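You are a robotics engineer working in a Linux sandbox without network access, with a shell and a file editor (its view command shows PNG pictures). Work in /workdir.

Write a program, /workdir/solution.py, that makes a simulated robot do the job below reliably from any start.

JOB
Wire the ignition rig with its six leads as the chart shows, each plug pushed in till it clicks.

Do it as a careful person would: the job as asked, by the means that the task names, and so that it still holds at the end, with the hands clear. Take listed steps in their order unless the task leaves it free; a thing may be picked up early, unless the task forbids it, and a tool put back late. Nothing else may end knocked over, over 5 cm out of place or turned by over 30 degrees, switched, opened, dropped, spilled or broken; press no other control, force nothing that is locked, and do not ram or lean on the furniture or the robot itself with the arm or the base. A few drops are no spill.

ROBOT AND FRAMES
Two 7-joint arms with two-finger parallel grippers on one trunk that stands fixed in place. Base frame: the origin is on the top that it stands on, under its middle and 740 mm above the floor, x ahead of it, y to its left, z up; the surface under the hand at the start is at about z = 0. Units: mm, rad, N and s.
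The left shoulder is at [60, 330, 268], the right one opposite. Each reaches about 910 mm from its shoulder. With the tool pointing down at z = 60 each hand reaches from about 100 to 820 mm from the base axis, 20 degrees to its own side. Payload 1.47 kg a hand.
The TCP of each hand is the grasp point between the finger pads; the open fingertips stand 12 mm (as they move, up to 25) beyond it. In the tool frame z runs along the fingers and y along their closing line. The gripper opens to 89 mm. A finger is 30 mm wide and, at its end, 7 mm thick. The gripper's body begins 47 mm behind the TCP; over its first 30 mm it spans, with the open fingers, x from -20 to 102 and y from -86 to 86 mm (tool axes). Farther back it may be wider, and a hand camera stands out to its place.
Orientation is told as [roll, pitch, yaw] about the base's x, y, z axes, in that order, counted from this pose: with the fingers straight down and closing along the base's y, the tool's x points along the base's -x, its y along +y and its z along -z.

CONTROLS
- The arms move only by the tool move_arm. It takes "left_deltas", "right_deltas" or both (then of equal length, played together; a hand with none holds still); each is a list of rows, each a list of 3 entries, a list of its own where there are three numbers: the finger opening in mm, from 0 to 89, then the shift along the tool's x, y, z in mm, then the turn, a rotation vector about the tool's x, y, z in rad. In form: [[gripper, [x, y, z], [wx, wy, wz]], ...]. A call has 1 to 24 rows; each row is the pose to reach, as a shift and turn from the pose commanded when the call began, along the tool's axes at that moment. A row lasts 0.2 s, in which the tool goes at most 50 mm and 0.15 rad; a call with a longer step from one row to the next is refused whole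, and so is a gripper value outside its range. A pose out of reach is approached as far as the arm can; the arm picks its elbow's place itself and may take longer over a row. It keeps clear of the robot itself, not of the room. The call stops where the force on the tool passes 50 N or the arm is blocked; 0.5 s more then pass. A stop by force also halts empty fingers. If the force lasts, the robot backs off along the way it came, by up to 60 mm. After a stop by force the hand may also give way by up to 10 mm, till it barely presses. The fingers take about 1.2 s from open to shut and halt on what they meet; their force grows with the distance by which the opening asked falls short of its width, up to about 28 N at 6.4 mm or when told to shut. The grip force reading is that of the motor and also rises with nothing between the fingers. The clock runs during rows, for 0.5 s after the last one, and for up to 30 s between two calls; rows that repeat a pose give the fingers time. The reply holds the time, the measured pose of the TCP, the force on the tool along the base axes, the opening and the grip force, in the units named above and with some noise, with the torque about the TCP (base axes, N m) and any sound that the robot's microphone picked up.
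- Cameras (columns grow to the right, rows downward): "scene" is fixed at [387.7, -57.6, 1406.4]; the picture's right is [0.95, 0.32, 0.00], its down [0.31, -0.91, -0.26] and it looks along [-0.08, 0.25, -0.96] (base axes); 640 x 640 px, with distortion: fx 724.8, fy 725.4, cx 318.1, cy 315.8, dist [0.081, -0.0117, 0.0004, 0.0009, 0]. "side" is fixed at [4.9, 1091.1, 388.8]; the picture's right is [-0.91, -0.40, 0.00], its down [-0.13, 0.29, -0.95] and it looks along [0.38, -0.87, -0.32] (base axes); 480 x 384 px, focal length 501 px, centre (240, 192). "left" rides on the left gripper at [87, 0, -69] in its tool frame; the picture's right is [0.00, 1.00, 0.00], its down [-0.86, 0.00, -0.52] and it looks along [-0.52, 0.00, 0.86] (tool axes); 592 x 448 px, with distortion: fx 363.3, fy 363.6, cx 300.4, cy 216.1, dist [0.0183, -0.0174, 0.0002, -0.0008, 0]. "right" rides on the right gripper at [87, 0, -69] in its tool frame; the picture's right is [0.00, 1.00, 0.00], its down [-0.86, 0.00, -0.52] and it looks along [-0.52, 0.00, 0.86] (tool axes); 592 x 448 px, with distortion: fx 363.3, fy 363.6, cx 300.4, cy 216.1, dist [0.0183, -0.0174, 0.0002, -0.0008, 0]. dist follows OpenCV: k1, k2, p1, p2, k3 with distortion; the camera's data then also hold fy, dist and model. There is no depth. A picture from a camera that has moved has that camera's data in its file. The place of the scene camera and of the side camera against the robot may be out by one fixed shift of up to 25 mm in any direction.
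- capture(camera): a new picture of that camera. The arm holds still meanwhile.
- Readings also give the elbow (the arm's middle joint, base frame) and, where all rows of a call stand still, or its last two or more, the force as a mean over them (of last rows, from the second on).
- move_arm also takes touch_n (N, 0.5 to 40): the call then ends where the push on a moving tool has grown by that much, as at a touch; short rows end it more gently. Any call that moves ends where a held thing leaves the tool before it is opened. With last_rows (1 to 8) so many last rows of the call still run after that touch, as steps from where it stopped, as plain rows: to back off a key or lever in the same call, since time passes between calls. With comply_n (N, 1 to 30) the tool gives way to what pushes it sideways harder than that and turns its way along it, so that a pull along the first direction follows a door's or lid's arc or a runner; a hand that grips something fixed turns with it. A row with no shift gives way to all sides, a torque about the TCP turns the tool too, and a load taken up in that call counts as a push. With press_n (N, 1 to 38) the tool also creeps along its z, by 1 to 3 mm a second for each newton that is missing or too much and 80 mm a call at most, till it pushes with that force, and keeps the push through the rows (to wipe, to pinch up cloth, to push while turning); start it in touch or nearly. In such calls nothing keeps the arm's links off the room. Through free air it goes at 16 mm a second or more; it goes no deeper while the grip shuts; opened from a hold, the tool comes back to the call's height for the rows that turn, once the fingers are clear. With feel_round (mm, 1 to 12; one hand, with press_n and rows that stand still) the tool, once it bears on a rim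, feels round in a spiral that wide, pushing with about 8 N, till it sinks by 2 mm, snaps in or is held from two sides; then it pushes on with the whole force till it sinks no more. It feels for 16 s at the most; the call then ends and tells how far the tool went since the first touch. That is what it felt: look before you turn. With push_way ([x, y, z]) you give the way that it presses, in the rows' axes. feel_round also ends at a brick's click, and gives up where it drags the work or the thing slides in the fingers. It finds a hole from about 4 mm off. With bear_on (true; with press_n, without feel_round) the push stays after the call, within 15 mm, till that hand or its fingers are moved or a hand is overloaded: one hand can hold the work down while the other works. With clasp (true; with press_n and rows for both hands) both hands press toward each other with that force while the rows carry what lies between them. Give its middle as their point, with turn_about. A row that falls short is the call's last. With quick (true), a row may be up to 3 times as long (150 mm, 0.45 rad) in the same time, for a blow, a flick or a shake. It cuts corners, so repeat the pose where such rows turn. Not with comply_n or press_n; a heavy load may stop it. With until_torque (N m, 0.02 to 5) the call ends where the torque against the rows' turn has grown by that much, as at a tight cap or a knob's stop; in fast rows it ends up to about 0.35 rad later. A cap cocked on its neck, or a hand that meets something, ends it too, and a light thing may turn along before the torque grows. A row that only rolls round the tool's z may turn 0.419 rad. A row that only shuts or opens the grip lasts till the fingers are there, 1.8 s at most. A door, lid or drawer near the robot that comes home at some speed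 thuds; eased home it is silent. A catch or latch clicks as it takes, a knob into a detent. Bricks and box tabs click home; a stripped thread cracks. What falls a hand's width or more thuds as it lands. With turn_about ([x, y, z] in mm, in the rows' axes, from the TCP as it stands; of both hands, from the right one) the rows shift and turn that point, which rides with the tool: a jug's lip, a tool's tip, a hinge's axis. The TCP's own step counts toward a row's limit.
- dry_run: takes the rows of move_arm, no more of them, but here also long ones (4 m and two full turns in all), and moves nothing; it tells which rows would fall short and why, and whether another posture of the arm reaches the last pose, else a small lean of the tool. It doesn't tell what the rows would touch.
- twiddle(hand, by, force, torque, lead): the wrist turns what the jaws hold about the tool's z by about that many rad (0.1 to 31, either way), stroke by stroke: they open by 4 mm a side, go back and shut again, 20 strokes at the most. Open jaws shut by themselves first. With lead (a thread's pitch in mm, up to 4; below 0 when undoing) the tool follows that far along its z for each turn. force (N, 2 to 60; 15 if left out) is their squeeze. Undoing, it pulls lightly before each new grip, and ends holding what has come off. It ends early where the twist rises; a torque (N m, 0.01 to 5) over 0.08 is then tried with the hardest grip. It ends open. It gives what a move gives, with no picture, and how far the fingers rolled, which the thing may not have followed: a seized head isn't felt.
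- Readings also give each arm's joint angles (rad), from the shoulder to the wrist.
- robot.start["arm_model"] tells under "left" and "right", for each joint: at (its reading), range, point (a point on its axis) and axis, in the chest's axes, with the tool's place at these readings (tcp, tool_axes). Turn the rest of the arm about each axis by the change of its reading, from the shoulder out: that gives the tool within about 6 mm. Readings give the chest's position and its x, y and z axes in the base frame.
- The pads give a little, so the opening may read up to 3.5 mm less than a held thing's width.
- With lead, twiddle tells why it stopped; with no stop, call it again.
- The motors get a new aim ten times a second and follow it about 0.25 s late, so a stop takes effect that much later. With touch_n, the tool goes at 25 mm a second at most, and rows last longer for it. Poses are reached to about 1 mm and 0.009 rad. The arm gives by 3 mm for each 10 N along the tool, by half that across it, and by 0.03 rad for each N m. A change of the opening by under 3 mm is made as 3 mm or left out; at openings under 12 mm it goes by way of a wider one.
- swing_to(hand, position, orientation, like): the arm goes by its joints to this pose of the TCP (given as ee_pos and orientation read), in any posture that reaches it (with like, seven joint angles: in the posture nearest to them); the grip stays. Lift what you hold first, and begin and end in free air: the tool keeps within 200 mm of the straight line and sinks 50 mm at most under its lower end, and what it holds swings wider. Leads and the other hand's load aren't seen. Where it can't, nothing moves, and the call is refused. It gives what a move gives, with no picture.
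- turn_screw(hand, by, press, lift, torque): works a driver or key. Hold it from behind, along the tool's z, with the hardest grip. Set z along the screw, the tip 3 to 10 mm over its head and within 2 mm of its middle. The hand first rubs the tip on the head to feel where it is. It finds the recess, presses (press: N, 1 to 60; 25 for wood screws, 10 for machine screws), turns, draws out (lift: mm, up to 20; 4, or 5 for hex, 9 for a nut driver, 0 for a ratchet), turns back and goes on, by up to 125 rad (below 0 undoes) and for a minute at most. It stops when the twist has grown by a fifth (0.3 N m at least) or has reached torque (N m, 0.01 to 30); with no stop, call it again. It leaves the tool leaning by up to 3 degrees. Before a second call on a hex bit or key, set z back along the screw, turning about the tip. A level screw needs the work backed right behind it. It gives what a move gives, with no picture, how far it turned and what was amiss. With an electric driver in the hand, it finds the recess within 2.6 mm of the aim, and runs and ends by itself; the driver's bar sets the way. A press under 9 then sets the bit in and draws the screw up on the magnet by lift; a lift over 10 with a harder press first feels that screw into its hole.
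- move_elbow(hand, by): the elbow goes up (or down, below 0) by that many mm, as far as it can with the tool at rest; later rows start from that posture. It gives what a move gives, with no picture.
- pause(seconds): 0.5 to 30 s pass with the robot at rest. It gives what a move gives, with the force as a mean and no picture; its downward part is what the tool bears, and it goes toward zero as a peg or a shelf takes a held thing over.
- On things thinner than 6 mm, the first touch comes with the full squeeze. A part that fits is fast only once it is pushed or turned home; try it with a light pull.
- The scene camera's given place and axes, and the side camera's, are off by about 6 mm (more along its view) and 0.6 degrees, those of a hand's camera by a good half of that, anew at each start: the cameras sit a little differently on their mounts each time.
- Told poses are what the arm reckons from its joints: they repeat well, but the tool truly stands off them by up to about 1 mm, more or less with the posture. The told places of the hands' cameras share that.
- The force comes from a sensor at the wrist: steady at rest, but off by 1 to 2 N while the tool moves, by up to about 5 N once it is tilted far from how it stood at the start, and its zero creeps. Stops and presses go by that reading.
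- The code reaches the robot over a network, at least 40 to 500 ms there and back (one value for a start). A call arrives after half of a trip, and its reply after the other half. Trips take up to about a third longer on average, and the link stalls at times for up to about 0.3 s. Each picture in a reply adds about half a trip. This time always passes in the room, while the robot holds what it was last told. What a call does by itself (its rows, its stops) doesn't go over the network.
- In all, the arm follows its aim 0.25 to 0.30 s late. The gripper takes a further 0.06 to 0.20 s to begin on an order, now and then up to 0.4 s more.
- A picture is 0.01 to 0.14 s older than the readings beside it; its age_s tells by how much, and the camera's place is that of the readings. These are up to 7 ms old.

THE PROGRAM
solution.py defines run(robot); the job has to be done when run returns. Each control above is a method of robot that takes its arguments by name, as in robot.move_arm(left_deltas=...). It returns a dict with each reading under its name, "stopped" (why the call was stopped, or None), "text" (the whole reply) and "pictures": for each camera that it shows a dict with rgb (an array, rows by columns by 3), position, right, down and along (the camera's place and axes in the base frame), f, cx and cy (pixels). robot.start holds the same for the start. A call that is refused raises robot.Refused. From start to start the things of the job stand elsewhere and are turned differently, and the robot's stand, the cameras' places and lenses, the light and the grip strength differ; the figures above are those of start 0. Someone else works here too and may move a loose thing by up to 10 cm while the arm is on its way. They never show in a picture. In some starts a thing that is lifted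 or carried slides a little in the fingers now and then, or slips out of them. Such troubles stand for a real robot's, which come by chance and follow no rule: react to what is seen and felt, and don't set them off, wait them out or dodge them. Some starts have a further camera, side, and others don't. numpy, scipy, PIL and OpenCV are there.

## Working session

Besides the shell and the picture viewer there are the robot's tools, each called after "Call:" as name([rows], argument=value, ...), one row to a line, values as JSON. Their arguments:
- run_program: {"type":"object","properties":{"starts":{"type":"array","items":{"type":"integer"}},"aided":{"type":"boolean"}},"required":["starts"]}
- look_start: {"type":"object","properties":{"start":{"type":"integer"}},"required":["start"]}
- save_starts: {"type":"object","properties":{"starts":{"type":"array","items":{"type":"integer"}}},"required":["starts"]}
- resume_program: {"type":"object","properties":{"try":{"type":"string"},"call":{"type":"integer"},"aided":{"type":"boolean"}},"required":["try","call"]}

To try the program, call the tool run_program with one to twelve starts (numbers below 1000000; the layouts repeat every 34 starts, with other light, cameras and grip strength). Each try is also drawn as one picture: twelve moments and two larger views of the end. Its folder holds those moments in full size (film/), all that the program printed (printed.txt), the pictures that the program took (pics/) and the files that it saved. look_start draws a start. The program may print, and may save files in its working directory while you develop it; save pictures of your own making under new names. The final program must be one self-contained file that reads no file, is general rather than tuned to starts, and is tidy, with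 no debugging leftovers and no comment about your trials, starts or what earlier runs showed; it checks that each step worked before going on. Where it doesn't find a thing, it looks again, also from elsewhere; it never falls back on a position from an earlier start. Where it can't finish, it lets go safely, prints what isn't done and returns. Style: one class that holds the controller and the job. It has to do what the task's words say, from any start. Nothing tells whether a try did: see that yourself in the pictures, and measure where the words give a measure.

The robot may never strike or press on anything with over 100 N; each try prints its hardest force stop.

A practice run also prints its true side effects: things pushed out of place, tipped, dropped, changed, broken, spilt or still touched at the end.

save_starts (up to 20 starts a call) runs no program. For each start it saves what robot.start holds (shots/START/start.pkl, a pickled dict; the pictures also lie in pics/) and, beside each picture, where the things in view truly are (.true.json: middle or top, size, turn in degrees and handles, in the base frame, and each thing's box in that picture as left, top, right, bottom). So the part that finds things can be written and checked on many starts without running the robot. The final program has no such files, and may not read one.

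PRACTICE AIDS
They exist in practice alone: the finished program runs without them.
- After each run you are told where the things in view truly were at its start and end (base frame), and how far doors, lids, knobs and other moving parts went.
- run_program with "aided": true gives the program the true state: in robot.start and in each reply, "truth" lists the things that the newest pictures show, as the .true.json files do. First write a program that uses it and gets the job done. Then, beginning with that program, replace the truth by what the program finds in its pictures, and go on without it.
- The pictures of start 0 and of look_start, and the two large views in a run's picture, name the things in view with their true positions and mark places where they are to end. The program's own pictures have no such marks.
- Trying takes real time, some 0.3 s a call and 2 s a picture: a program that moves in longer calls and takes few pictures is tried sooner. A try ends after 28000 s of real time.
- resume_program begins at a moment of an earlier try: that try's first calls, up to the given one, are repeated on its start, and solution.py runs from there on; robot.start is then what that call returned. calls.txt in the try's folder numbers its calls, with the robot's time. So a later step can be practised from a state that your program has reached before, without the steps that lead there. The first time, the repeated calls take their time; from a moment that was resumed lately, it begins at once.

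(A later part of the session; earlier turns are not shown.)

```bash
cd /workdir; cat src/p8_hand.py
```

```text
    # ------------------------------------------------- taking and plugging in

    def plug_in_hand(self, hand, hold):
        """The front and the frame of the held plug, as the hand stands now."""
        position, tool = self.pose(hand)
        frame = tool @ hold.tool.T
        return position - frame @ hold.tcp, frame

    def goal_frame(self, plan, hold):
        """The held plug's frame at the plan's goal."""
        return self.tipped(hold.frame, plan.goal, plan.twist, 1.0)

    def get_ready(self, plans):
        """Takes a hand to the start of the best plan that the robot can follow, and returns that plan."""
        plans, trips = sorted(plans, key=lambda plan: plan.cost), 0
        while plans and trips < 6:
            hand, hold, q = plans[0].hand, plans[0].hold, plans[0].q
            alike = [plan for plan in plans if plan.hand == hand and plan.hold is hold and abs(plan.q - q).max() < 0.3]
            plans = [plan for plan in plans if not self.holds(alike, plan)]
            plan = alike[0]; self.note("plan", hand, plan.plug.colour, self.to_rig(plan.plug.front).round(), "to", plan.goal.socket or self.to_rig(plan.goal.front).round(), "slant %.0f lean %.0f twist %.0f back %.0f height %.0f cost %.1f (hold %.1f)" % (*np.degrees([hold.slant, np.arcsin(hold.frame[2, 2]), plan.twist]), hold.back, plan.goal.height, plan.cost, hold.cost))  #DBG
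            if not self.use(hand) or not (self.calibrated(hand) or self.calibrate([hand])):
                trips += 1
                continue
            if self.opening[hand] != hold.opening:
                self.grip(hand, hold.opening)
            arrived = self.travel(hand, q, self.approach(hold, 100))
            trips += 1 if arrived else 0.4
            for plan in alike if arrived else ():
                path = [self.approach(hold, distance) for distance in (50, 0, 40)]
                path += list(zip(*self.carry(hold, plan.goal, plan.twist, 12)))
                if self.in_reach(hand, path + list(zip(*self.visit(hold, plan.goal, plan.twist)))):
                    return plan
        return None

    def close_on(self, plan):
        """Goes down to a plug, looking at it again on the way, and shuts the fingers on it.

        Returns the hold as it came out, or None."""
        hand, plug, hold = plan.hand, plan.plug, plan.hold
        views = [self.capture(hand)]
        for distance in (45, 14):
            if self.move(hand, self.approach(hold, distance), step=15, touch_n=8):
                return None
            if not hold.on_cord:
                views.append(self.capture(hand))
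                seen = self.settled(views, self.fit_plug(views, plug.colour, plug.front, plug.axis, trust=(3, 0.15)))
                self.note("   seen", distance, (seen.front - plug.front) @ hold.frame, np.degrees(seen.axis @ hold.frame[:, 1:]), "support %.2f" % seen.support, seen.views, "pic", self.shots)  #DBG
                if seen.support < 0.45 or np.linalg.norm(seen.front - plan.plug.front) > 8:
                    return None
                plug, hold = seen, self.hold_on(seen, hold.slant, hold.frame[:, 1], hold.back)
        self.move(hand, self.approach(hold, 14))
        self.move(hand, self.approach(hold, 0), step=2.5, touch_n=5)
        self.note("   at plug", self.pose(hand)[0] - self.approach(hold, 0)[0], self.force(hand))  #DBG
        position = self.pose(hand)[0]
        if np.linalg.norm(position - self.approach(hold, 0)[0]) > 3:
            return None
        hold.tcp = (position - hold.front) @ hold.frame * [1, 1, 0]
        self.grip(hand, 0.0)
        self.note("   width", self.state[hand + "_gripper_width"], self.state[hand + "_grasp_force"])  #DBG
        return hold if self.gripping(hand, hold) else None

    def gripping(self, hand, hold):
        low, high = (1.5, 7) if hold.on_cord else (10.5, 15.5)
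        return low < self.state[hand + "_gripper_width"] < high

    def see_hold(self, hand, hold, colour):
        """A picture of the held plug, with how far it shows the pin's tip from its reckoned place.

        If the plug has plainly slid in the fingers, the hold is set to match."""
        view, pin = self.capture(hand), PIN_LENGTH[colour]
        front, frame = self.plug_in_hand(hand, hold)
        # The width between the fingers tells whether they lie on flats or on corners of the plug.
        roll = np.pi / 8 - np.arccos(np.clip(self.state[hand + "_gripper_width"] / (2 * CORNER_RADIUS), 0.93, 1))
        axis, flat = frame[:, 0], self.turn(roll * frame[:, 0]) @ frame[:, 2]
        still = self.fit_plug([view], colour, front, axis, flat, (0.5, 0.02))
        slid = max((self.fit_plug([view], colour, front + slide * axis, axis, flat, (3, 0.2)) for slide in (0, 4, -4)),
                   key=lambda fit: fit.support - 0.02 * np.linalg.norm(fit.front - front))
        miss, slide = (fit.front - front + pin * (fit.axis - axis) for fit in (still, slid))
        T = [t for t in self.truth if "plug" in t["name"]]; c = front + frame[:, 0] * (PIN_LENGTH[colour] - BOOT_END) / 2; T = [t for t in T if np.linalg.norm(t["centre"] - c) < 15]  #DBG
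        self.note("   in hand", miss @ frame, "%.2f" % still.support, slide @ frame, np.degrees(slid.axis @ frame[:, 1:]).round(), "%.2f" % slid.support, self.state[hand + "_gripper_width"], "pic", self.shots, *[("truth", (t["centre"] - c) @ frame, t.get("tilt")) for t in T])  #DBG
        import pickle; pickle.dump((view.name, front, frame, colour, self.mount, self.rig, T), open("hand_%03d.pkl" % self.shots, "wb"))  #DBG
        view.miss = miss * (still.support > 0.5)
        if slid.support > max(0.6, still.support + 0.03) and np.linalg.norm(slide) > 3.5:
            position, tool = self.pose(hand)
            frame = self.turn(np.cross(axis, slid.axis)) @ frame
            hold.tool, hold.tcp, view.miss = frame.T @ tool, (position - slid.front) @ frame, np.zeros(3)
            self.note("   SLID")  #DBG
        return view

    def sight_socket(self, views, socket):
        """A socket's mouth as the marks round it place it in these pictures."""
        marks = [mark for mark in self.rig_marks().values()
                 if np.hypot(*np.subtract(mark[0][:2], SOCKETS[socket])) < 70]
        found = [(view, self.from_rig(mark[0]), self.find_mark(view, mark, 4)) for view in views for mark in marks]
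        found = [sighting for sighting in found if sighting[2] is not None]

        def misses(shift):
            errors = [self.project(view, place + shift) - pixel for view, place, pixel in found]
            return np.concatenate(errors + [shift / 1.2])

        fit = least_squares(misses, np.zeros(3), loss="cauchy")
        self.note("   socket", fit.x, len(found), "marks, off", np.linalg.norm(fit.fun[:-3].reshape(-1, 2), axis=1).round(1))  #DBG
        return self.mouth(socket) + fit.x

    def rise(self, views, mouth, colour):
        """How high over a socket's mouth these pictures show a plug's body; nan if they can't tell."""
        views = [view for view in views if self.unit(self.placed(view)[0] - mouth)[2] < 0.85]
        if not views:
            return np.nan
        fits = [self.fit_plug(views, colour, mouth + height * UP, -UP, trust=(4, 0.02),
                              bounds=lambda front, axis: 3 * (front - mouth)[:2]) for height in (0, 3, 7, 12)]
        fit = max(fits, key=lambda fit: fit.support - 0.01 * abs(fit.front - mouth)[2])
        self.note("   rise", fit.front - mouth, "%.2f" % fit.support, fit.views, "pic", getattr(self, "shots", 0), [(t["centre"] - mouth).round(1) for t in getattr(self, "truth", []) if "plug" in t["name"] and np.linalg.norm((t["centre"] - mouth)[:2]) < 8])  #DBG
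        return fit.front[2] - mouth[2] if fit.support > 0.55 else np.nan

    def circling(self, plan, hold, mouth, radius, heights):
        """The hand's poses that take the pin's tip round a socket's axis at these heights over its mouth,
        eight to a turn, and as far out as there is room."""
        hand, pin, frame = plan.hand, PIN_LENGTH[plan.plug.colour], self.goal_frame(plan, hold)
        rings = np.linspace(0, radius, 8)[:, None, None] * self.heading(np.arange(len(heights)) * np.pi / 4)
        tips = mouth + rings + np.outer(heights, UP)
        positions, tool = self.hand_at(hold, tips + pin * UP, frame)
        tools = np.broadcast_to(tool, tips.shape + (3,))
        points, radii = solids = self.solids(plan.plug)
        free = np.isfinite(self.tightness(positions[:, :, None], tools[:, :, None], 2 * CORNER_RADIUS + 3, solids, ()))
        beside = np.linalg.norm(points[:, :2] - tips[:, :, None, :2], axis=-1) - radii
        free &= ((beside > CORNER_RADIUS + 2) | (points[:, 2] + radii < tips[:, :, None, 2] - 0.2)).all(-1)
        q, reached = self.follow(hand, np.tile(self.joints(hand), free.shape + (1,)), positions, tools, 4)
        free &= reached & (self.joint_room(hand, q) > 0.03) & (self.clearance(hand, q, LEAVE_OPEN) > 5)
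        widest = np.logical_and.accumulate(free[1:]).sum(0)
        self.note("   circling", widest)  #DBG
        return [(position, tool) for position in positions[widest, np.arange(len(heights))]]

    def come_down(self, plan, hold, radius):
        """Brings the pin down to just over its socket; returns the mouth as seen and the pin's error, or None.

        It circles on the way, so that cords slip off the plug's face, and at last sweeps low cords aside:
        a cord between the plug and its socket would keep it from going home."""
        hand, colour, socket = plan.hand, plan.plug.colour, plan.goal.socket

        def over(mouth, height):
            return self.hand_at(hold, mouth + (PIN_LENGTH[colour] + height) * UP, self.goal_frame(plan, hold))

        views = [self.see_hold(hand, hold, colour)]
        for height in (45, 8):
            if height < 45:
                self.play(hand, self.circling(plan, hold, self.mouth(socket), radius, np.linspace(45, 8, 24)), touch_n=6)
            self.move(hand, over(self.mouth(socket), height), step=10, touch_n=6)
            if np.linalg.norm(self.pose(hand)[0] - over(self.mouth(socket), height)[0]) > 6:
                return None
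            if not self.gripping(hand, hold):
                return None
            views.append(self.see_hold(hand, hold, colour))
        mouth, miss = self.sight_socket(views, socket), views[-1].miss
        self.play(hand, [over(mouth - miss, 2)] + self.circling(plan, hold, mouth - miss, radius, np.full(9, 2.0)),
                  touch_n=5)
        return mouth, miss

    def press(self, hand, rest, limit, lowest):
        """Pushes down in steps, giving way sideways, till a click, a force of limit or the TCP's height lowest."""
        for _ in range(24):
            push = self.force(hand) - rest
            if "snap" in self.heard or push[2] > limit or self.pose(hand)[0][2] < lowest:
                break
            self.shift(hand, np.r_[np.clip(0.1 * push[:2], -0.6, 0.6), -1.5])
            self.note("   press", "%.1f" % (self.pose(hand)[0][2] - lowest), self.force(hand) - rest)  #DBG

    def feel_hole(self, hand, hold, pin, mouth, frame):
        """Sets the pin down at one place after another till it sinks; returns the force at rest, or None."""
        def over(offset, height):
            return self.hand_at(hold, mouth + frame[:, 1:] @ offset + height * UP, frame)

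        def depth():
            return pin + mouth[2] - self.plug_in_hand(hand, hold)[0][2]

        for offset in PROBES:
            self.move(hand, over(offset, pin + 3.5))
            rest = self.force(hand)
            self.move(hand, over(offset, 1), step=1, touch_n=7)
            self.note("   probe", offset, "depth %.1f" % depth(), (self.force(hand) - rest) @ frame)  #DBG
            if 1.2 < depth() < 3:
                self.press(hand, rest, 11, over(offset, pin - 3)[0][2])
            if not self.gripping(hand, hold):
                break
            if depth() > 2.6 or "snap" in self.heard:
                return rest
            self.shift(hand, UP * (3.5 + depth()))
        return None

    def push_shoulder(self, hand, hold, front, pin, rest):
        """Pushes a plug that stands in its socket till its front is at this place, with the fingers' corners
        on its shoulder. That takes more force than the grip on its sides can give."""
        tool = self.aim[hand][1]
        over = front + BODY_LENGTH * UP - tool @ [np.sign(hold.slant) * FINGER_HALF, 0, FINGER_END]
        self.grip(hand, LEAVE_OPEN)
        self.move(hand, (over + pin * UP, tool), step=6, touch_n=6)
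        self.grip(hand, BOOT_OPEN)
        self.note("   shoulder width", self.state[hand + "_gripper_width"], self.force(hand) - rest)  #DBG
        self.move(hand, (over, tool), step=1, touch_n=10)
        self.note("   shoulder at %.1f" % (self.pose(hand)[0] - over)[2], self.state[hand + "_gripper_width"], self.force(hand) - rest)  #DBG
        self.press(hand, rest, 36, over[2] - 3)
        self.note("   shoulder end %.1f" % (self.pose(hand)[0] - over)[2], self.state[hand + "_gripper_width"], self.force(hand) - rest)  #DBG
        self.move(hand, self.pose(hand))

    def plug_in(self, plan, hold):
        """Takes the held plug down into its socket; tells whether it clicked home.

        One that won't go home is drawn out again and comes down once more, in wider circles."""
        hand, colour, pin = plan.hand, plan.plug.colour, PIN_LENGTH[plan.plug.colour]
        for radius in CIRCLES:
            sighted = self.come_down(plan, hold, radius)
            if sighted is None:
                break
            (mouth, miss), frame = sighted, self.goal_frame(plan, hold)
            self.heard = self.heard.replace("snap", "")
            rest = self.feel_hole(hand, hold, pin, mouth - miss, frame)
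            if rest is None:
                break
            self.press(hand, rest, 20, self.hand_at(hold, mouth - miss + UP, frame)[0][2])
            self.move(hand, self.pose(hand))
            seat = mouth - miss + frame[:, 2] * ((self.plug_in_hand(hand, hold)[0] - mouth + miss) @ frame[:, 2])
            if "snap" in self.heard or not self.rise([self.capture(hand)], mouth, colour) > pin - 2:
                if "snap" not in self.heard:
                    self.push_shoulder(hand, hold, seat, pin, rest)
                self.grip(hand, LEAVE_OPEN)
                rise = np.nan_to_num(self.rise([self.capture(hand)], mouth, colour))
                if "snap" in self.heard and (rise < HOME_WITHIN or radius == CIRCLES[-1]):
                    return True
                self.move(hand, self.hand_at(hold, seat + max(rise, 1) * UP, frame), step=4, touch_n=5)
                self.grip(hand, 0.0)
            self.note("   AGAIN", "snap" in self.heard)  #DBG
            if not self.gripping(hand, hold):
                break
            self.shift(hand, (pin + 45) * UP, step=5)
            self.heard = self.heard.replace("pop", "")
        return False

    def lay_down(self, plan, hold):
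        """Lowers the held plug to its new place on the table; tells whether it got there."""
        position, tool = self.hand_at(hold, plan.goal.front, self.goal_frame(plan, hold))
        if not self.move(plan.hand, (position + 12 * UP, tool), step=10, touch_n=6):
            self.move(plan.hand, (position, tool), step=3, touch_n=4)
        return self.pose(plan.hand)[0][2] < position[2] + 15

    def withdraw(self, hand):
        """Opens the fingers and takes the hand back along them and then up."""
        if self.opening[hand] != LEAVE_OPEN:
            self.grip(hand, LEAVE_OPEN)
        position, tool = self.aim[hand]
        back = position - 30 * tool[:, 2]
        self.move(hand, (back, tool), (back + max(170 - back[2], 40) * UP, tool), step=10, touch_n=6)

    def carry_out(self, plan):
        """Takes a plug to its goal, or else puts it back; returns the place to look at next."""
        hand, socket = plan.hand, plan.goal.socket
        hold = self.close_on(plan)
        if hold is None:
            self.failures.append(self.approach(plan.hold, 0))
            self.grip(hand, plan.hold.opening)
            self.move(hand, self.approach(plan.hold, 100))
            return plan.plug.front
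        position, tool = self.approach(hold, 0)
        way = [(position + 15 * UP, tool), self.approach(hold, 40), *zip(*self.carry(hold, plan.goal, plan.twist, 12))]
        done = not self.move(hand, *way, step=15) and self.gripping(hand, hold)
        done = done and (self.plug_in(plan, hold) if socket else self.lay_down(plan, hold))
        self.note("RESULT", socket, bool(done), self.state[hand + "_gripper_width"])  #DBG
        if not done and self.gripping(hand, hold) and not self.opening[hand]:
            position, tool = self.aim[hand]
            self.failures.append((position, tool))
            here = np.argmin([np.linalg.norm(position - place) + 100 * np.linalg.norm(tool - axes) for place, axes in way])
            self.shift(hand, UP * max(way[here][0][2] - position[2], 0), step=10)
            if not self.move(hand, *way[here::-1], step=15):
                self.move(hand, self.approach(hold, 2), step=5, touch_n=4)
        place, fellow = self.pose(hand)[0], self.fellow(plan.plug)
        self.withdraw(hand)
        self.loose = [plug for plug in self.loose if plug is not plan.plug]
        if done and socket:
            self.seated[socket] = Item(colour=plan.plug.colour, front=self.mouth(socket), axis=-UP, tail=plan.plug.tail)
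        other = fellow.front if fellow else plan.plug.front
        return (place + (plan.plug.front if done and socket and self.circuit[socket] in self.seated else other)) / 2
```

```bash
cd /workdir; cat src/p5_arms.py src/p6_look.py
```

```text
    # ------------------------------------------------- the arms and the room

    def arm_model(self, hand):
        model, chest = self.robot.start["arm_model"][hand], np.array(self.robot.start["chest position"])
        low, high = np.array(model["range"], float).T
        return Item(at=np.array(model["at"]), low=low, high=high, points=np.array(model["point"]) + chest,
                    axes=self.unit(model["axis"]), tcp=np.array(model["tcp"]) + chest,
                    tool=Rotation.from_matrix(np.array(model["tool_axes"]).T).as_matrix())

    def joints(self, hand):
        return np.array(self.state[hand + "_joint angles"], float)

    def pose(self, hand):
        """The measured place and axes (as columns) of a hand's TCP."""
        turned = Rotation.from_euler("xyz", self.state[hand + "_orientation"]).as_matrix()
        return np.array(self.state[hand + "_ee_pos"], float), turned @ TOOL_AT_REST

    def chain(self, hand, q):
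        """The tool's pose and the joints' axes for one posture or an array of them."""
        model = self.models[hand]
        turn, shift = np.broadcast_to(np.eye(3), q.shape[:-1] + (3, 3)), 0.0
        points, axes = [], []
        for i in range(7):
            points.append(turn @ model.points[i] + shift)
            axes.append(turn @ model.axes[i])
            angle, cross = (q[..., i] - model.at[i])[..., None, None], np.cross(np.eye(3), model.axes[i])
            turn = turn @ (np.eye(3) + np.sin(angle) * cross + (1 - np.cos(angle)) * (cross @ cross))
            shift = points[-1] - turn @ model.points[i]
        return Item(tcp=turn @ model.tcp + shift, tool=turn @ model.tool,
                    points=np.stack(points, -2), axes=np.stack(axes, -2))

    def follow(self, hand, q, position, tool, steps):
        """Takes postures to these poses by the least motion; also tells which got there."""
        model = self.models[hand]
        for _ in range(steps):
            arm = self.chain(hand, q)
            miss = np.concatenate([(position - arm.tcp) / 300, np.cross(arm.tool, tool, axis=-2).sum(-1) / 2], -1)
            slopes = np.concatenate([np.cross(arm.axes, arm.tcp[..., None, :] - arm.points) / 300, arm.axes], -1)
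            step = slopes @ np.linalg.solve(slopes.swapaxes(-1, -2) @ slopes + 1e-3 * np.eye(6), miss[..., None])
            step = step[..., 0] / np.maximum(abs(step).max(-2) / 0.5, 1)
            q = np.clip(q + step, model.low, model.high)
        return q, (np.linalg.norm(miss, axis=-1) < 0.02) & ((arm.tool * tool).sum((-1, -2)) > 2)

    def joint_room(self, hand, q):
        """How far a posture is from the ends of its joints and from the stretched arm."""
        model = self.models[hand]
        return np.minimum(np.minimum(q - model.low, model.high - q).min(-1), q[..., 3] - 0.55)

    def balls(self, hand, q, opening):
        """The arm (nine balls from the shoulder on) and then the hand, as centres and radii."""
        arm = self.chain(hand, q)
        shoulder, elbow, wrist = (arm.points[..., i, :] for i in (1, 3, 5))
        links = [shoulder + share * (elbow - shoulder) for share in (0, 0.35, 0.68, 1)]
        links += [wrist - back * self.models[hand].axes[0, 2] * arm.axes[..., 4, :] for back in (290, 195, 100, 0)]
        links.append(arm.tcp - 235 * arm.tool[..., 2])
        own = HAND_BALLS[:, :3] + HAND_BALLS[:, 4:] * [0, opening / 2, 0]
        centres = np.concatenate([np.stack(links, -2), arm.tcp[..., None, :] + own @ arm.tool.swapaxes(-1, -2)], -2)
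        return centres, np.r_[85, 80, 75, 90, 70, 65, 65, 62, 55, HAND_BALLS[:, 3]]

    def room_gap(self, points):
        """How far points are from the back of the bench, the chart, the mast and the arms' columns."""
        chart, wider = (np.array([135, 0, 0, np.pi / 6]), 140) if self.chart is None else (self.chart, 3)
        foot, frame = self.chart_frame(chart)
        sheet = (points - foot) @ frame.T
        beyond = np.stack([abs(sheet[..., 0]) - CHART_SIZE[0] / 2 - wider, sheet[..., 2] - 3, points[..., 2] - 275], -1)
        gaps = [BACK_X - self.to_rig(points)[..., 0], self.box_gap(beyond, -np.inf, 0)]
        gaps += [self.rod_gap(points, *rod) for rod in MAST]
        gaps += [self.rod_gap(points, model.points[0] * [1, 1, 0], model.points[0], 58) for model in self.models.values()]
        return np.min(gaps, 0)

    def cord_top(self):
        return min(max([110 if self.seated else 85] + [cord.points[:, 2].max() for cord in self.cords]), 150)

    def clearance(self, hand, q, opening, flying=False, other=None):
        """The least gap of an arm to the room, to itself and to the other arm.

        A flying hand also has to stay over the table, the rig and the cords; else the links alone."""
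        centres, radii = self.balls(hand, q, opening)
        gaps = self.room_gap(centres[..., 2:, :]) - radii[2:]
        gaps[..., 0] = np.maximum(gaps[..., 0], 30)
        low = slice(2, None if flying else 9)
        top = self.cord_top() if flying else 80
        corner = np.array([*BOARD, top]) + (40 * flying, 40 * flying, 0)
        below = np.minimum(self.box_gap(self.to_rig(centres[..., low, :]), -corner, corner),
                           centres[..., low, 2] - 50 * flying) - radii[low]
        own = np.linalg.norm(centres[..., 7:, None, :] - centres[..., None, :3, :], axis=-1) - radii[7:, None] - radii[:3]
        fellow = HANDS[hand == "left"]
        places, sizes = self.balls(fellow, self.joints(fellow) if other is None else other, WIDE_OPEN)
        apart = (centres ** 2).sum(-1)[..., None] + (places ** 2).sum(-1) - 2 * centres @ places.T
        apart = np.sqrt(np.maximum(apart, 0)) - radii[:, None] - sizes
        return np.min([gaps.min(-1), below.min(-1), own.min((-1, -2)) + 10, apart.min((-1, -2)) - 35], 0)

    def postures(self, hand, positions, tools):
        """Postures that reach these poses with the elbow up, and the index of the pose for each."""
        offset = positions - 200 * tools[..., 2] - self.models[hand].points[0]
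        seeds = np.array([(-0.8 * swivel, -0.1, swivel, 2.0, roll, bend, spin)
                          for swivel, roll, bend in ((0, 0, 1.3), (-0.6, -0.9, 1.2), (0.6, 0.9, 1.2),
                                                     (0.6, -0.9, 1.2), (-0.6, 0.9, 1.2))
                          for spin in (-2.0, 0.0, 2.0)])
        q = np.tile(seeds, (len(positions), 1, 1))
        q[..., 0] += self.models[hand].axes[0, 2] * np.arctan2(offset[:, 1], offset[:, 0])[:, None]
        index = np.repeat(np.arange(len(positions)), len(seeds))
        q, reached = self.follow(hand, q.reshape(-1, 7), positions[index], tools[index], 18)
        good = reached & (self.joint_room(hand, q) > 0.08) & (abs(q[:, 2]) < 1.6)
        q, index = q[good], index[good]
        kept = np.unique(np.c_[index, np.round(q[:, 2::2] / 0.7)], axis=0, return_index=True)[1]
        return q[kept], index[kept]

    def rehearse(self, hand, q, positions, tools, opening, flying=False, other=None):
        """Plays paths (an array of them, pose after pose) on the model.

        Returns each one's last posture, its least joint room and its least clearance."""
        room, postures = np.full(q.shape[:-1], np.inf), []
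        for i in range(positions.shape[-2]):
            last, (q, reached) = q, self.follow(hand, q, positions[..., i, :], tools[..., i, :, :], 3)
            smooth = reached & (abs(q - last).max(-1) < 0.7)
            room = np.minimum(room, np.where(smooth, self.joint_room(hand, q), -1))
            postures.append(q)
        gap, alive = np.full(room.shape, -1.0), room > 0
        gap[alive] = self.clearance(hand, np.stack(postures, -2)[alive], opening, flying, other).min(-1)
        return q, room, gap

    # -------------------------------------------------------------- moving

    def line(self, start, end, step=30.0, angle=0.11):
        """The poses of a straight move, without its start."""
        spin = Rotation.from_matrix(end[1] @ start[1].T).as_rotvec()
        count = int(np.ceil(max(np.linalg.norm(end[0] - start[0]) / step, np.linalg.norm(spin) / angle, 1)))
        return [(start[0] + (end[0] - start[0]) * t, self.turn(spin * t) @ start[1])
                for t in np.arange(1, count + 1) / count]

    def take_in(self, reply):
        self.state = reply
        self.heard += reply.get("heard", "")
        if reply.get("heard"): self.note("   heard", reply["heard"])  #DBG

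    def force(self, hand):
        return np.array(self.state[hand + "_wrist_force"], float)

    def rows(self, hand, poses):
        """Poses as rows of a call; the turns run on smoothly past a half turn."""
        position, tool = self.aim[hand]
        rows, last = [], np.zeros(3)
        for place, axes in poses:
            spin = Rotation.from_matrix(tool.T @ axes).as_rotvec()
            last = min(spin, spin - 2 * np.pi * self.unit(spin), key=lambda other: np.linalg.norm(other - last))
            rows.append([float(self.opening[hand]), ((place - position) @ tool).tolist(), last.tolist()])
        return rows

    def in_reach(self, hand, poses):
        reply = self.robot.dry_run(**{hand + "_deltas": self.rows(hand, poses)})
        if "short" in reply["text"]: self.note("   dry run:", reply["text"])  #DBG
        return "short" not in reply["text"]

    def play(self, hand, poses, opening=None, **options):
        """Moves a hand through poses that are a row apart; returns why it stopped, or None."""
        if opening is not None:
            self.opening[hand] = opening
        for first in range(0, len(poses), 24):
            rows = self.rows(hand, poses[first:first + 24])
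            self.take_in(self.robot.move_arm(**{hand + "_deltas": rows}, **options))
            self.aim[hand] = poses[first + len(rows) - 1]
            (position, tool), (wanted, axes) = self.pose(hand), self.aim[hand]
            short = ("commanded pose" in self.state["text"] or (tool * axes).sum() < 2.99
                     or np.linalg.norm(position - wanted) > 4 + 0.4 * np.linalg.norm(self.force(hand)))
            if self.state["stopped"] or short: self.note("   stop:" if "as was asked" in self.state["text"] else "   ODD STOP", [l[:40 if "as was asked" in l else 400] for l in self.state["text"].split("\n") if not l.startswith(("left_", "left j", "right_", "right j", "chest", "time", "heard"))], self.force(hand), position - wanted, self.joints(hand))  #DBG
            if self.state["stopped"] or short:
                self.aim[hand] = position, tool
                return self.state["stopped"] or "fell short"
        return None

    def move(self, hand, *ends, step=30.0, **options):
        """Moves a hand straight to one pose after another."""
        poses = [self.aim[hand]]
        for end in ends:
            poses += self.line(poses[-1], end, step)
        return self.play(hand, poses[1:], **options)

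    def shift(self, hand, by, **options):
        return self.move(hand, (self.aim[hand][0] + by, self.aim[hand][1]), **options)

    def grip(self, hand, opening):
        self.play(hand, [self.aim[hand]], opening)
        return self.state[hand + "_gripper_width"]

    def swing_gaps(self, hand, first, second):
        """The least clearance of swings from some postures to others, but for their very ends."""
        first, second = np.broadcast_arrays(first, second)
        shares = np.linspace(0, 1, 19)[:, None]
        q = first[..., None, :] + shares * (second - first)[..., None, :]
        tcp = self.chain(hand, q).tcp
        strays = np.linalg.norm(tcp - tcp[..., :1, :] - shares * (tcp[..., -1:, :] - tcp[..., :1, :]), axis=-1).max(-1)
        sinks = tcp[..., [0, -1], 2].min(-1) - tcp[..., 2].min(-1)
        gaps = self.clearance(hand, q, self.opening[hand], flying=True)
        allowed = np.minimum(gaps[..., :1] - 3 + 200 * shares[:, 0], gaps[..., -1:] - 3 + 200 * shares[::-1, 0])
        return np.where((strays < 180) & (sinks < 40), (gaps - np.minimum(allowed, 30)).min(-1), -np.inf)

    def route(self, hand, goal):
        """Postures to swing through to reach this one, with the arm clear all the way, or None."""
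        start = self.joints(hand)
        if self.swing_gaps(hand, start, goal) >= 0:
            return [goal]
        random = np.random.default_rng(0)
        vias = start + np.clip(random.uniform(-0.25, 1.25, (240, 1)) + random.normal(0, 0.12, (240, 7)), 0, 1) * (goal - start)
        folded = FOLDED + random.normal(0, 0.25, (240, 7)) + vias * [1, 0, 0, 0, 0, 0, 1]
        vias += random.uniform(0, 1, (240, 1)) * (folded - vias)
        vias = vias[(self.joint_room(hand, vias) > 0.1) & (self.clearance(hand, vias, self.opening[hand], True) > 30)]
        nodes = np.r_[[start], vias, [goal]]
        lengths = np.linalg.norm(nodes[:, None] - nodes, axis=-1) + 1
        checked = np.zeros(len(nodes), bool)
        cost, before = np.r_[0, np.full(len(nodes) - 1, np.inf)], np.zeros(len(nodes), int)
        arrives = self.swing_gaps(hand, nodes, goal) >= 0
        for _ in range(30):
            rank = np.where(checked, np.inf, cost + lengths[:, -1] + 2 * ~arrives)
            here = np.argmin(rank)
            if not np.isfinite(rank[here]):
                break
            if arrives[here]:
                path = [goal]
                while here:
                    path, here = [nodes[here]] + path, before[here]
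                return path
            checked[here] = True
            better = np.flatnonzero(cost[here] + lengths[here] < cost)
            better = better[self.swing_gaps(hand, nodes[here], nodes[better]) >= 0]
            cost[better], before[better] = cost[here] + lengths[here, better], here
        return None

    def swing(self, hand, q, pose=None):
        arm = self.chain(hand, q)
        position, tool = (arm.tcp, arm.tool) if pose is None else pose
        try:
            self.take_in(self.robot.swing_to(
                hand=hand, position=position.tolist(), like=q.tolist(),
                orientation=Rotation.from_matrix(tool @ TOOL_AT_REST).as_euler("xyz").tolist()))
        except self.robot.Refused as refusal:
            self.note("   swing refused:", refusal)  #DBG
            return False
        self.note("   swing", hand, q.round(2), "off", (self.joints(hand) - q).round(2), self.state["stopped"] or "")  #DBG
        self.aim[hand] = self.pose(hand) if self.state["stopped"] else (position, tool)
        return not self.state["stopped"]

    def glide(self, hand, pose, like=None):
        """Takes the empty hand straight to a pose, if that is clear and ends near the posture like."""
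        poses = self.line(self.aim[hand], pose, 40)
        positions, tools = map(np.array, zip(*poses))
        start = self.joints(hand)[None]
        q, room, gap = self.rehearse(hand, start, positions[None], tools[None], self.opening[hand], flying=True)
        least = self.clearance(hand, np.r_[start, q], self.opening[hand], True).min() - 3
        if room[0] < 0.05 or gap[0] < min(least, 20) or (like is not None and abs(q[0] - like).max() > 0.25):
            return False
        return self.play(hand, poses) is None

    def travel(self, hand, q, pose=None):
        """Takes the empty hand to a posture (and exactly to its pose, if given)."""
        if pose is not None and self.glide(hand, pose, q):
            return True
        for _ in range(6):
            path = self.route(hand, q)
            if path is None or not self.swing(hand, path[0], pose if len(path) == 1 else None):
                if path is None: self.note("   no route", hand, self.joints(hand), q.round(2))  #DBG
                return False
            if len(path) == 1:
                return True
        return False

    def parking(self, hand):
        """The folded posture that keeps an arm farthest from the work."""
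        q = np.tile(PARKED, (25, 1))
        q[:, 0] = np.linspace(-1.9, 1.9, 25)
        centres, radii = self.balls(hand, q, WIDE_OPEN)
        work = self.from_rig([(x, y, 400) for x in (-150, 0) for y in range(-400, 401, 100)])
        away = -(1 / np.linalg.norm(centres[:, 3:11, None] - work, axis=-1) ** 4).sum((1, 2))
        gaps = (self.room_gap(centres[:, 3:]) - radii[3:]).min(-1)
        first = np.argmin(abs(q[:, 0] - self.joints(hand)[0]) + 10 * (gaps < 30))
        open_way = [gaps[min(i, first):max(i, first) + 1].min() >= 30 for i in range(len(q))]
        return q[np.argmax(np.where(open_way, away, -np.inf))]

    def park(self, hand):
        goal = np.r_[self.parked[hand][:6], np.clip(self.joints(hand)[6], -1.5, 1.5)]
        return abs(self.joints(hand) - goal)[:6].max() < 0.3 or self.travel(hand, goal)

    # ------------------------------------------------------------- looking

    def capture(self, camera):
        self.shots = getattr(self, "shots", 0) + 1  #DBG
        reply = self.robot.capture(camera=camera)
        self.truth = reply.get("truth", [])  #DBG
        self.heard += reply.get("heard", "")
        return self.make_view(camera, reply["pictures"][camera])

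    def use(self, hand):
        """Makes this the working hand, with the other one out of its way."""
        if not self.park(HANDS[hand == "left"]):
            return False
        self.active = hand
        return True

    def look_plans(self, target, toward, distance):
        """Ways to take three pictures of a place from about this direction, the easiest first."""
        first, second = self.across(toward)
        offsets = np.array([(0, 0)] + [(r * np.cos(a), r * np.sin(a)) for r in (110, 220) for a in np.arange(6) * np.pi / 3])
        offsets, rolls = np.repeat(offsets, 8, 0), np.tile(np.arange(8) * np.pi / 4, len(offsets))
        corners = rolls[:, None] + np.arange(3) * 2 * np.pi / 3
        spread = offsets[:, None] + 75 * self.heading(corners)[..., :2]
        eyes = target + distance * toward + spread @ [first, second]
        down = (self.heading(rolls)[:, :2] @ [first, second])[:, None]
        along = self.unit(self.unit(target - eyes) + 0.1 * down)
        right = self.unit(np.cross(down, along))
        tools = np.stack([right, np.cross(along, right), along], -1) @ CAMERA_AXES
        positions = eyes - tools @ CAMERA_IN_TOOL
        plans = []
        for hand in HANDS:
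            q, index = self.postures(hand, positions[:, 0], tools[:, 0])
            other = self.parked[HANDS[hand == "left"]]
            _, room, gap = self.rehearse(hand, q, positions[index], tools[index], WIDE_OPEN, True, other)
            cost = (np.linalg.norm(offsets[index], axis=1) / 110 + 0.3 * np.linalg.norm(q - self.joints(hand), axis=1)
                    + 1.5 * (hand != self.active) + 3 * np.maximum(0.4 - room, 0) + np.maximum(50 - gap, 0) / 25)
            plans += [Item(hand=hand, q=q[i], poses=list(zip(positions[index[i]], tools[index[i]])), cost=cost[i])
                      for i in np.flatnonzero((room > 0.08) & (gap > 15))]
        return sorted(plans, key=lambda plan: plan.cost)

    def look(self, target, toward=UP, distance=350.0, hands=HANDS):
        """Pictures of a place from one of the hands; none if it can't be seen."""
        plans = self.look_plans(np.asarray(target, float), self.unit(toward), distance)
        for plan in [plan for plan in plans if plan.hand in hands][:12:3]:
            hand = plan.hand
            self.note("look", hand, self.to_rig(target).round(), "cost %.1f" % plan.cost)  #DBG
            if not self.use(hand) or not self.travel(hand, plan.q, plan.poses[0]):
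                continue
            if self.opening[hand] != WIDE_OPEN:
                self.grip(hand, WIDE_OPEN)
            views = [self.capture(hand)]
            for pose in plan.poses[1:]:
                if self.glide(hand, pose):
                    views.append(self.capture(hand))
            if len(views) > 1:
                self.refine(views)
                return views
        return []

    def calibrate(self, hands):
        """Looks at the rig, to know where it stands as this hand's camera sees it."""
        for place in ((0, 0, 40), (-30, 90, 40), (-30, -90, 40)):
            views, before = self.look(self.from_rig(place), distance=310, hands=hands), (self.rig, self.mount)
            if views and not self.sightings:
                self.rig = max((self.search_rig(view) for view in views), key=lambda found: found[0])[1]
            for reach in (22, 6, 2):
                sightings = list(filter(None, (self.sight_marks(view, reach) for view in views)))
                self.fit_rig(self.sightings + sightings)
            self.note("rig", self.rig, [len(seen.places) for seen in sightings], self.mount)  #DBG
            if sum(len(seen.places) for seen in sightings) > 22:
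                self.sightings += sightings
                return True
            self.rig, self.mount = before
        return False

    def calibrated(self, hand):
        """The number of pictures that the mount of this hand's camera is fitted to."""
        return sum(seen.view.name == hand for seen in self.sightings)

    def refine(self, views):
        """Betters the calibration with further pictures, till there are plenty."""
        if views and 0 < self.calibrated(views[0].name) < 30:
            sightings = filter(None, (self.sight_marks(view, 4) for view in views))
            self.sightings += [seen for seen in sightings if len(seen.places) > 2]
            self.fit_rig(self.sightings)
            self.note("   refined", self.rig * [1, 1, 1, 1000], self.mount[views[0].name] * [1, 1, 1, 1000, 1000, 1000])  #DBG

    def in_sight(self, views, point):
        """Whether two of the pictures or more would show a thing at this point."""
        around = point + 18 * np.r_[np.eye(3)[:2], -np.eye(3)[:2]]
        return sum(self.sample(self.colour_maps(view, "orange").known, self.project(view, around)).min() > 0.5
                   for view in views) >= 2

    def survey(self, target, toward=UP):
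        """Looks at a place and brings what is known of the plugs and cords there up to date."""
        views = self.look(target, toward)
        if views and not self.calibrated(views[0].name) and not self.calibrate([views[0].name]):
            return []
        if views:
            self.take_stock(views)
        return views

    def take_stock(self, views):
        """Finds the loose plugs and the cords in these pictures; what they can't show stays as it was known."""
        found = [plug for colour in PIN_LENGTH for plug in self.find_plugs(views, colour)
                 if self.in_sight(views, self.middle(plug))]
        for (index, plug), old in itertools.product(enumerate(found), self.loose):
            if plug.colour == old.colour and np.linalg.norm(plug.front - old.front) < 6 and plug.axis @ old.axis > 0.98:
                vars(old).update(vars(plug))
                found[index] = old
        self.loose = found + [old for old in self.loose if not self.in_sight(views, self.middle(old))
                              and all(np.linalg.norm(self.middle(old) - self.middle(new)) > 12 for new in found)]
        joined = [(plug, self.seated[self.circuit[socket]]) for socket, plug in self.seated.items()
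                  if self.circuit[socket] in self.seated]
        ends = [plug for socket, plug in self.seated.items() if self.circuit[socket] not in self.seated]
        cords = [cord for plug, other in joined if self.in_sight(views, self.middle(plug))
                 for cord in self.trace_cord(views, plug, [other])]
        for plug in ends + found:
            if self.in_sight(views, self.middle(plug)):
                others = [other for other in self.loose + ends if other is not plug and other.colour == plug.colour]
                cords += self.trace_cord(views, plug, others)
        for cord in self.cords:
            cord.score *= 0.8 if any(self.in_sight(views, self.middle(end)) for end in cord.ends) else 1
        known = self.loose + list(self.seated.values())
        cords += [cord for cord in self.cords if all(self.holds(known, end) for end in cord.ends)]
        self.cords = []
        for cord in sorted(cords, key=lambda cord: -cord.score):
            if cord.score > 0.3 and not any(self.holds(other.ends, end) for other in self.cords for end in cord.ends):
                self.cords.append(cord)
        for plug in found: self.note("   plug", plug.colour, self.to_rig(plug.front).round(1), "az %.0f pitch %.0f" % (np.degrees(np.arctan2(plug.axis[1], plug.axis[0]) - self.rig[3]), np.degrees(np.arcsin(-plug.axis[2]))), "support %.2f" % plug.support)  #DBG
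        for name, plug in self.seated.items():  #DBG
            if self.in_sight(views, self.middle(plug)): fit = self.fit_plug(views, plug.colour, plug.front, plug.axis, trust=(3, 0.05)); self.note("   seated", name, fit.front - plug.front, "%.2f" % fit.support, fit.views)  #DBG
        for cord in self.cords: self.note("   cord", [self.to_rig(end.front).round() for end in cord.ends], "score %.2f top %.0f" % (cord.score, cord.points[:, 2].max()))  #DBG
        import pickle; pickle.dump((self.rig, self.mount, self.chart, self.loose, self.seated, self.cords, {h: self.joints(h) for h in HANDS}, self.circuit, self.failures), open("stock_%03d.pkl" % self.shots, "wb"))  #DBG

    @staticmethod
    def holds(things, thing):
        return any(thing is other for other in things)
```

```bash
cd /workdir; awk '$1>1090' runs/010_start0/printed.txt | cut -c1-260 | head -90
```

```text
1090.3    press 3.7 [-1.6 -3.1 10.3]
1091.2    press 3.3 [-2.  -2.6 12.2]
1092.1    press 2.8 [-2.2 -3.5 14.1]
1093.0    press 2.3 [-1.4 -3.2 15.7]
1093.8    heard snap
1093.8    press -1.4 [-0.4  0.1  9.4]
1095.8 RESULT SW True 19.2
1101.5 look right [ -88. -158.   19.] cost 1.4
1101.5    no route right [ 1.24  0.27  0.41  2.21 -1.5   1.22  2.41] [ 1.25 -0.79 -0.35  2.8   0.24  0.56 -0.8 ]
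1101.5 look right [ -88. -158.   19.] cost 1.9
1101.5    no route right [ 1.24  0.27  0.41  2.21 -1.5   1.22  2.41] [ 0.84 -0.44  0.3   2.44  0.11  0.76  0.29]
1101.5 look left [ -88. -158.   19.] cost 2.1
1104.9    swing right [-0.13 -0.3  -0.21  1.83  0.13  1.6   2.13] off [-0.01  0.    0.01 -0.    0.   -0.   -0.  ] 
1106.5    swing right [-0.63 -0.95  0.    2.15  0.    1.95  1.5 ] off [-0.02 -0.    0.    0.    0.01 -0.   -0.01] 
1109.0    swing left [ 0.8  -0.41 -0.56  2.36  0.37  1.46 -2.14] off [-0.01  0.01  0.01 -0.    0.01  0.01 -0.01] 
1112.4    seated C [ 0.01  0.98 -0.01] 0.88 3
1112.4    seated 4 [ 0.53  0.68 -1.5 ] 0.57 3
1112.4    seated D [ 0.13  0.52 -0.53] 0.91 3
1112.4    seated 3 [-0.31  1.37 -1.02] 0.52 3
1112.4    seated switch [-0.52  0.57 -0.27] 0.00 0
1112.4    cord [array([ 19., 150.,  41.]), array([-57.,  14.,  41.])] score 0.40 top 104
1112.4    cord [array([-48., 157.,  41.]), array([-57.,  70.,  41.])] score 0.39 top 173
1112.4 look left [-25. 100.  55.] cost 2.3
1120.6    inspect B
1120.6    socket [0.04 0.22 0.18] 3 marks, off [0.2 0.2 0.1]
1120.6    rise [-0.06  0.1   1.22] 0.97 1 pic 156 [array([-0.2, -0.4, 12.3])]
1120.6    inspect 1
1120.6    socket [-0.11  0.36  0.19] 9 marks, off [0.2 0.1 0.3 0.1 0.2 0.2 0.2 0.1 0. ]
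1120.6    inspect A
1120.6    socket [0.03 0.25 0.19] 3 marks, off [0.1 0.2 0.1]
1120.6    rise [-0.01 -0.04  1.25] 0.61 1 pic 156 [array([-0.2, -0.4, 11.3])]
1120.6    inspect 2
1120.6    socket [-0.11  0.36  0.19] 9 marks, off [0.2 0.1 0.3 0.1 0.2 0.2 0.2 0.1 0. ]
1120.6    inspect battery
1120.6    socket [-0.02  0.2   0.09] 3 marks, off [0.2 0.1 0.1]
1120.6    rise [-0.22  0.1   3.28] 0.65 1 pic 156 [array([-0.1,  1.2, 13.4])]
1120.6    inspect 3V
1120.6    socket [-0.11  0.3   0.25] 7 marks, off [0.2 0.2 0.  0.1 0.1 0.1 0. ]
1120.6    inspect C
1120.6    socket [-0.05  0.27  0.1 ] 3 marks, off [0.2 0.2 0.1]
1120.6    inspect 4
1120.6    socket [-0.07  0.39  0.1 ] 7 marks, off [0.2 0.3 0.3 0.2 0.1 0.  0.3]
1120.6    inspect 3
1120.6    socket [-0.07  0.37  0.11] 8 marks, off [0.2 0.3 0.3 0.2 0.2 0.1 0.  0.2]
1120.6    inspect SW
1120.6    socket [-0.05  0.42  0.05] 4 marks, off [0.3 0.2 0.1 0.3]
1120.6 look left [ -25. -100.   55.] cost 1.6
1122.8    swing left [ 1.36 -0.46 -0.53  2.24 -0.15  1.51 -2.06] off [-0.04  0.01  0.03 -0.    0.01 -0.   -0.01] 
1126.5    inspect B
1126.5    socket [-0.11  0.79  0.29] 3 marks, off [0.1 0.3 0.3]
1126.5    rise [-0.06  0.18  1.17] 0.89 3 pic 159 [array([-0.1, -1. , 12.2])]
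1126.5    inspect 1
1126.5    socket [-0.36  0.86  0.34] 7 marks, off [0.4 0.1 0.1 0.4 0.1 0.4 0.2]
1126.5    rise [-0.04 -0.11  1.12] 0.65 3 pic 159 [array([ 0.2, -1. , 12.1])]
1126.5    inspect A
1126.5    socket [-0.14  0.56  0.59] 2 marks, off [0.4 0.3]
1126.5    rise [-0.19  0.08  0.33] 0.87 2 pic 159 [array([-0. , -0.7, 10.9])]
1126.5    inspect 2
1126.5    socket [-0.36  0.86  0.34] 7 marks, off [0.4 0.1 0.1 0.4 0.1 0.4 0.2]
1126.5    rise [0.01 0.12 0.72] 0.65 2 pic 159 [array([ 0.1, -1. , 12.1])]
1126.5    inspect battery
1126.5    socket [-0.27  0.4   0.44] 2 marks, off [0.3 0.1]
1126.5    rise [-0.27  0.11  2.49] 0.63 2 pic 159 [array([ 0.1,  1. , 13. ])]
1126.5    inspect 3V
1126.5    socket [-0.36  0.86  0.34] 7 marks, off [0.4 0.1 0.1 0.4 0.1 0.4 0.2]
1126.5    rise [-0.04  0.34  1.02] 0.71 3 pic 159 [array([ 0.2,  0. , 14.1])]
1126.5    inspect C
1126.5    socket [-0.07  0.66  0.13] 3 marks, off [0.1 0.2 0.2]
1126.5    rise [-0.05  0.15  0.19] 0.73 2 pic 159 [array([-0.2, -0.8, 11.3])]
1126.5    inspect 4
1126.5    socket [-0.29  0.87  0.07] 6 marks, off [0.1 0.2 0.2 0.5 0.3 0.2]
1126.5    rise [-0.    0.    0.29] 0.51 1 pic 159 [array([ 0. , -1. , 11.4])]
1126.5    inspect D
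1126.5    socket [-0.07  0.65  0.01] 3 marks, off [0.1 0.3 0.4]
1126.5    rise [ 0.06  0.07 -0.04] 0.76 2 pic 159 [array([-0.2, -0.8, 11.4])]
1126.5    inspect 3
1126.5    socket [-0.28  0.86  0.14] 8 marks, off [0.2 0.  0.2 0.2 0.6 0.4 0.2 0.1]
1126.5    rise [-0.06  0.14 -0.09] 0.39 2 pic 159 [array([ 0. , -1. , 11.3])]
1126.5    inspect switch
1126.5    socket [-0.16  0.82 -0.12] 3 marks, off [0.2 0.4 0.3]
1126.5    rise [0.05 0.08 0.4 ] 0.76 2 pic 159 []
1126.5    inspect SW
1126.5    socket [-0.28  0.81 -0.07] 3 marks, off [0.1 0.5 0.2]
1126.5    rise [ 0.18 -0.16  0.48] 0.88 1 pic 159 []
1126.5    INSPECTED B [1.2 1.2] False
1126.5    INSPECTED 1 [nan 1.1] False
1126.5    INSPECTED A [1.3 0.3] False
1126.5    INSPECTED 2 [nan 0.7] False
1126.5    INSPECTED battery [3.3 2.5] False
1126.5    INSPECTED 3V [nan  1.] False
```

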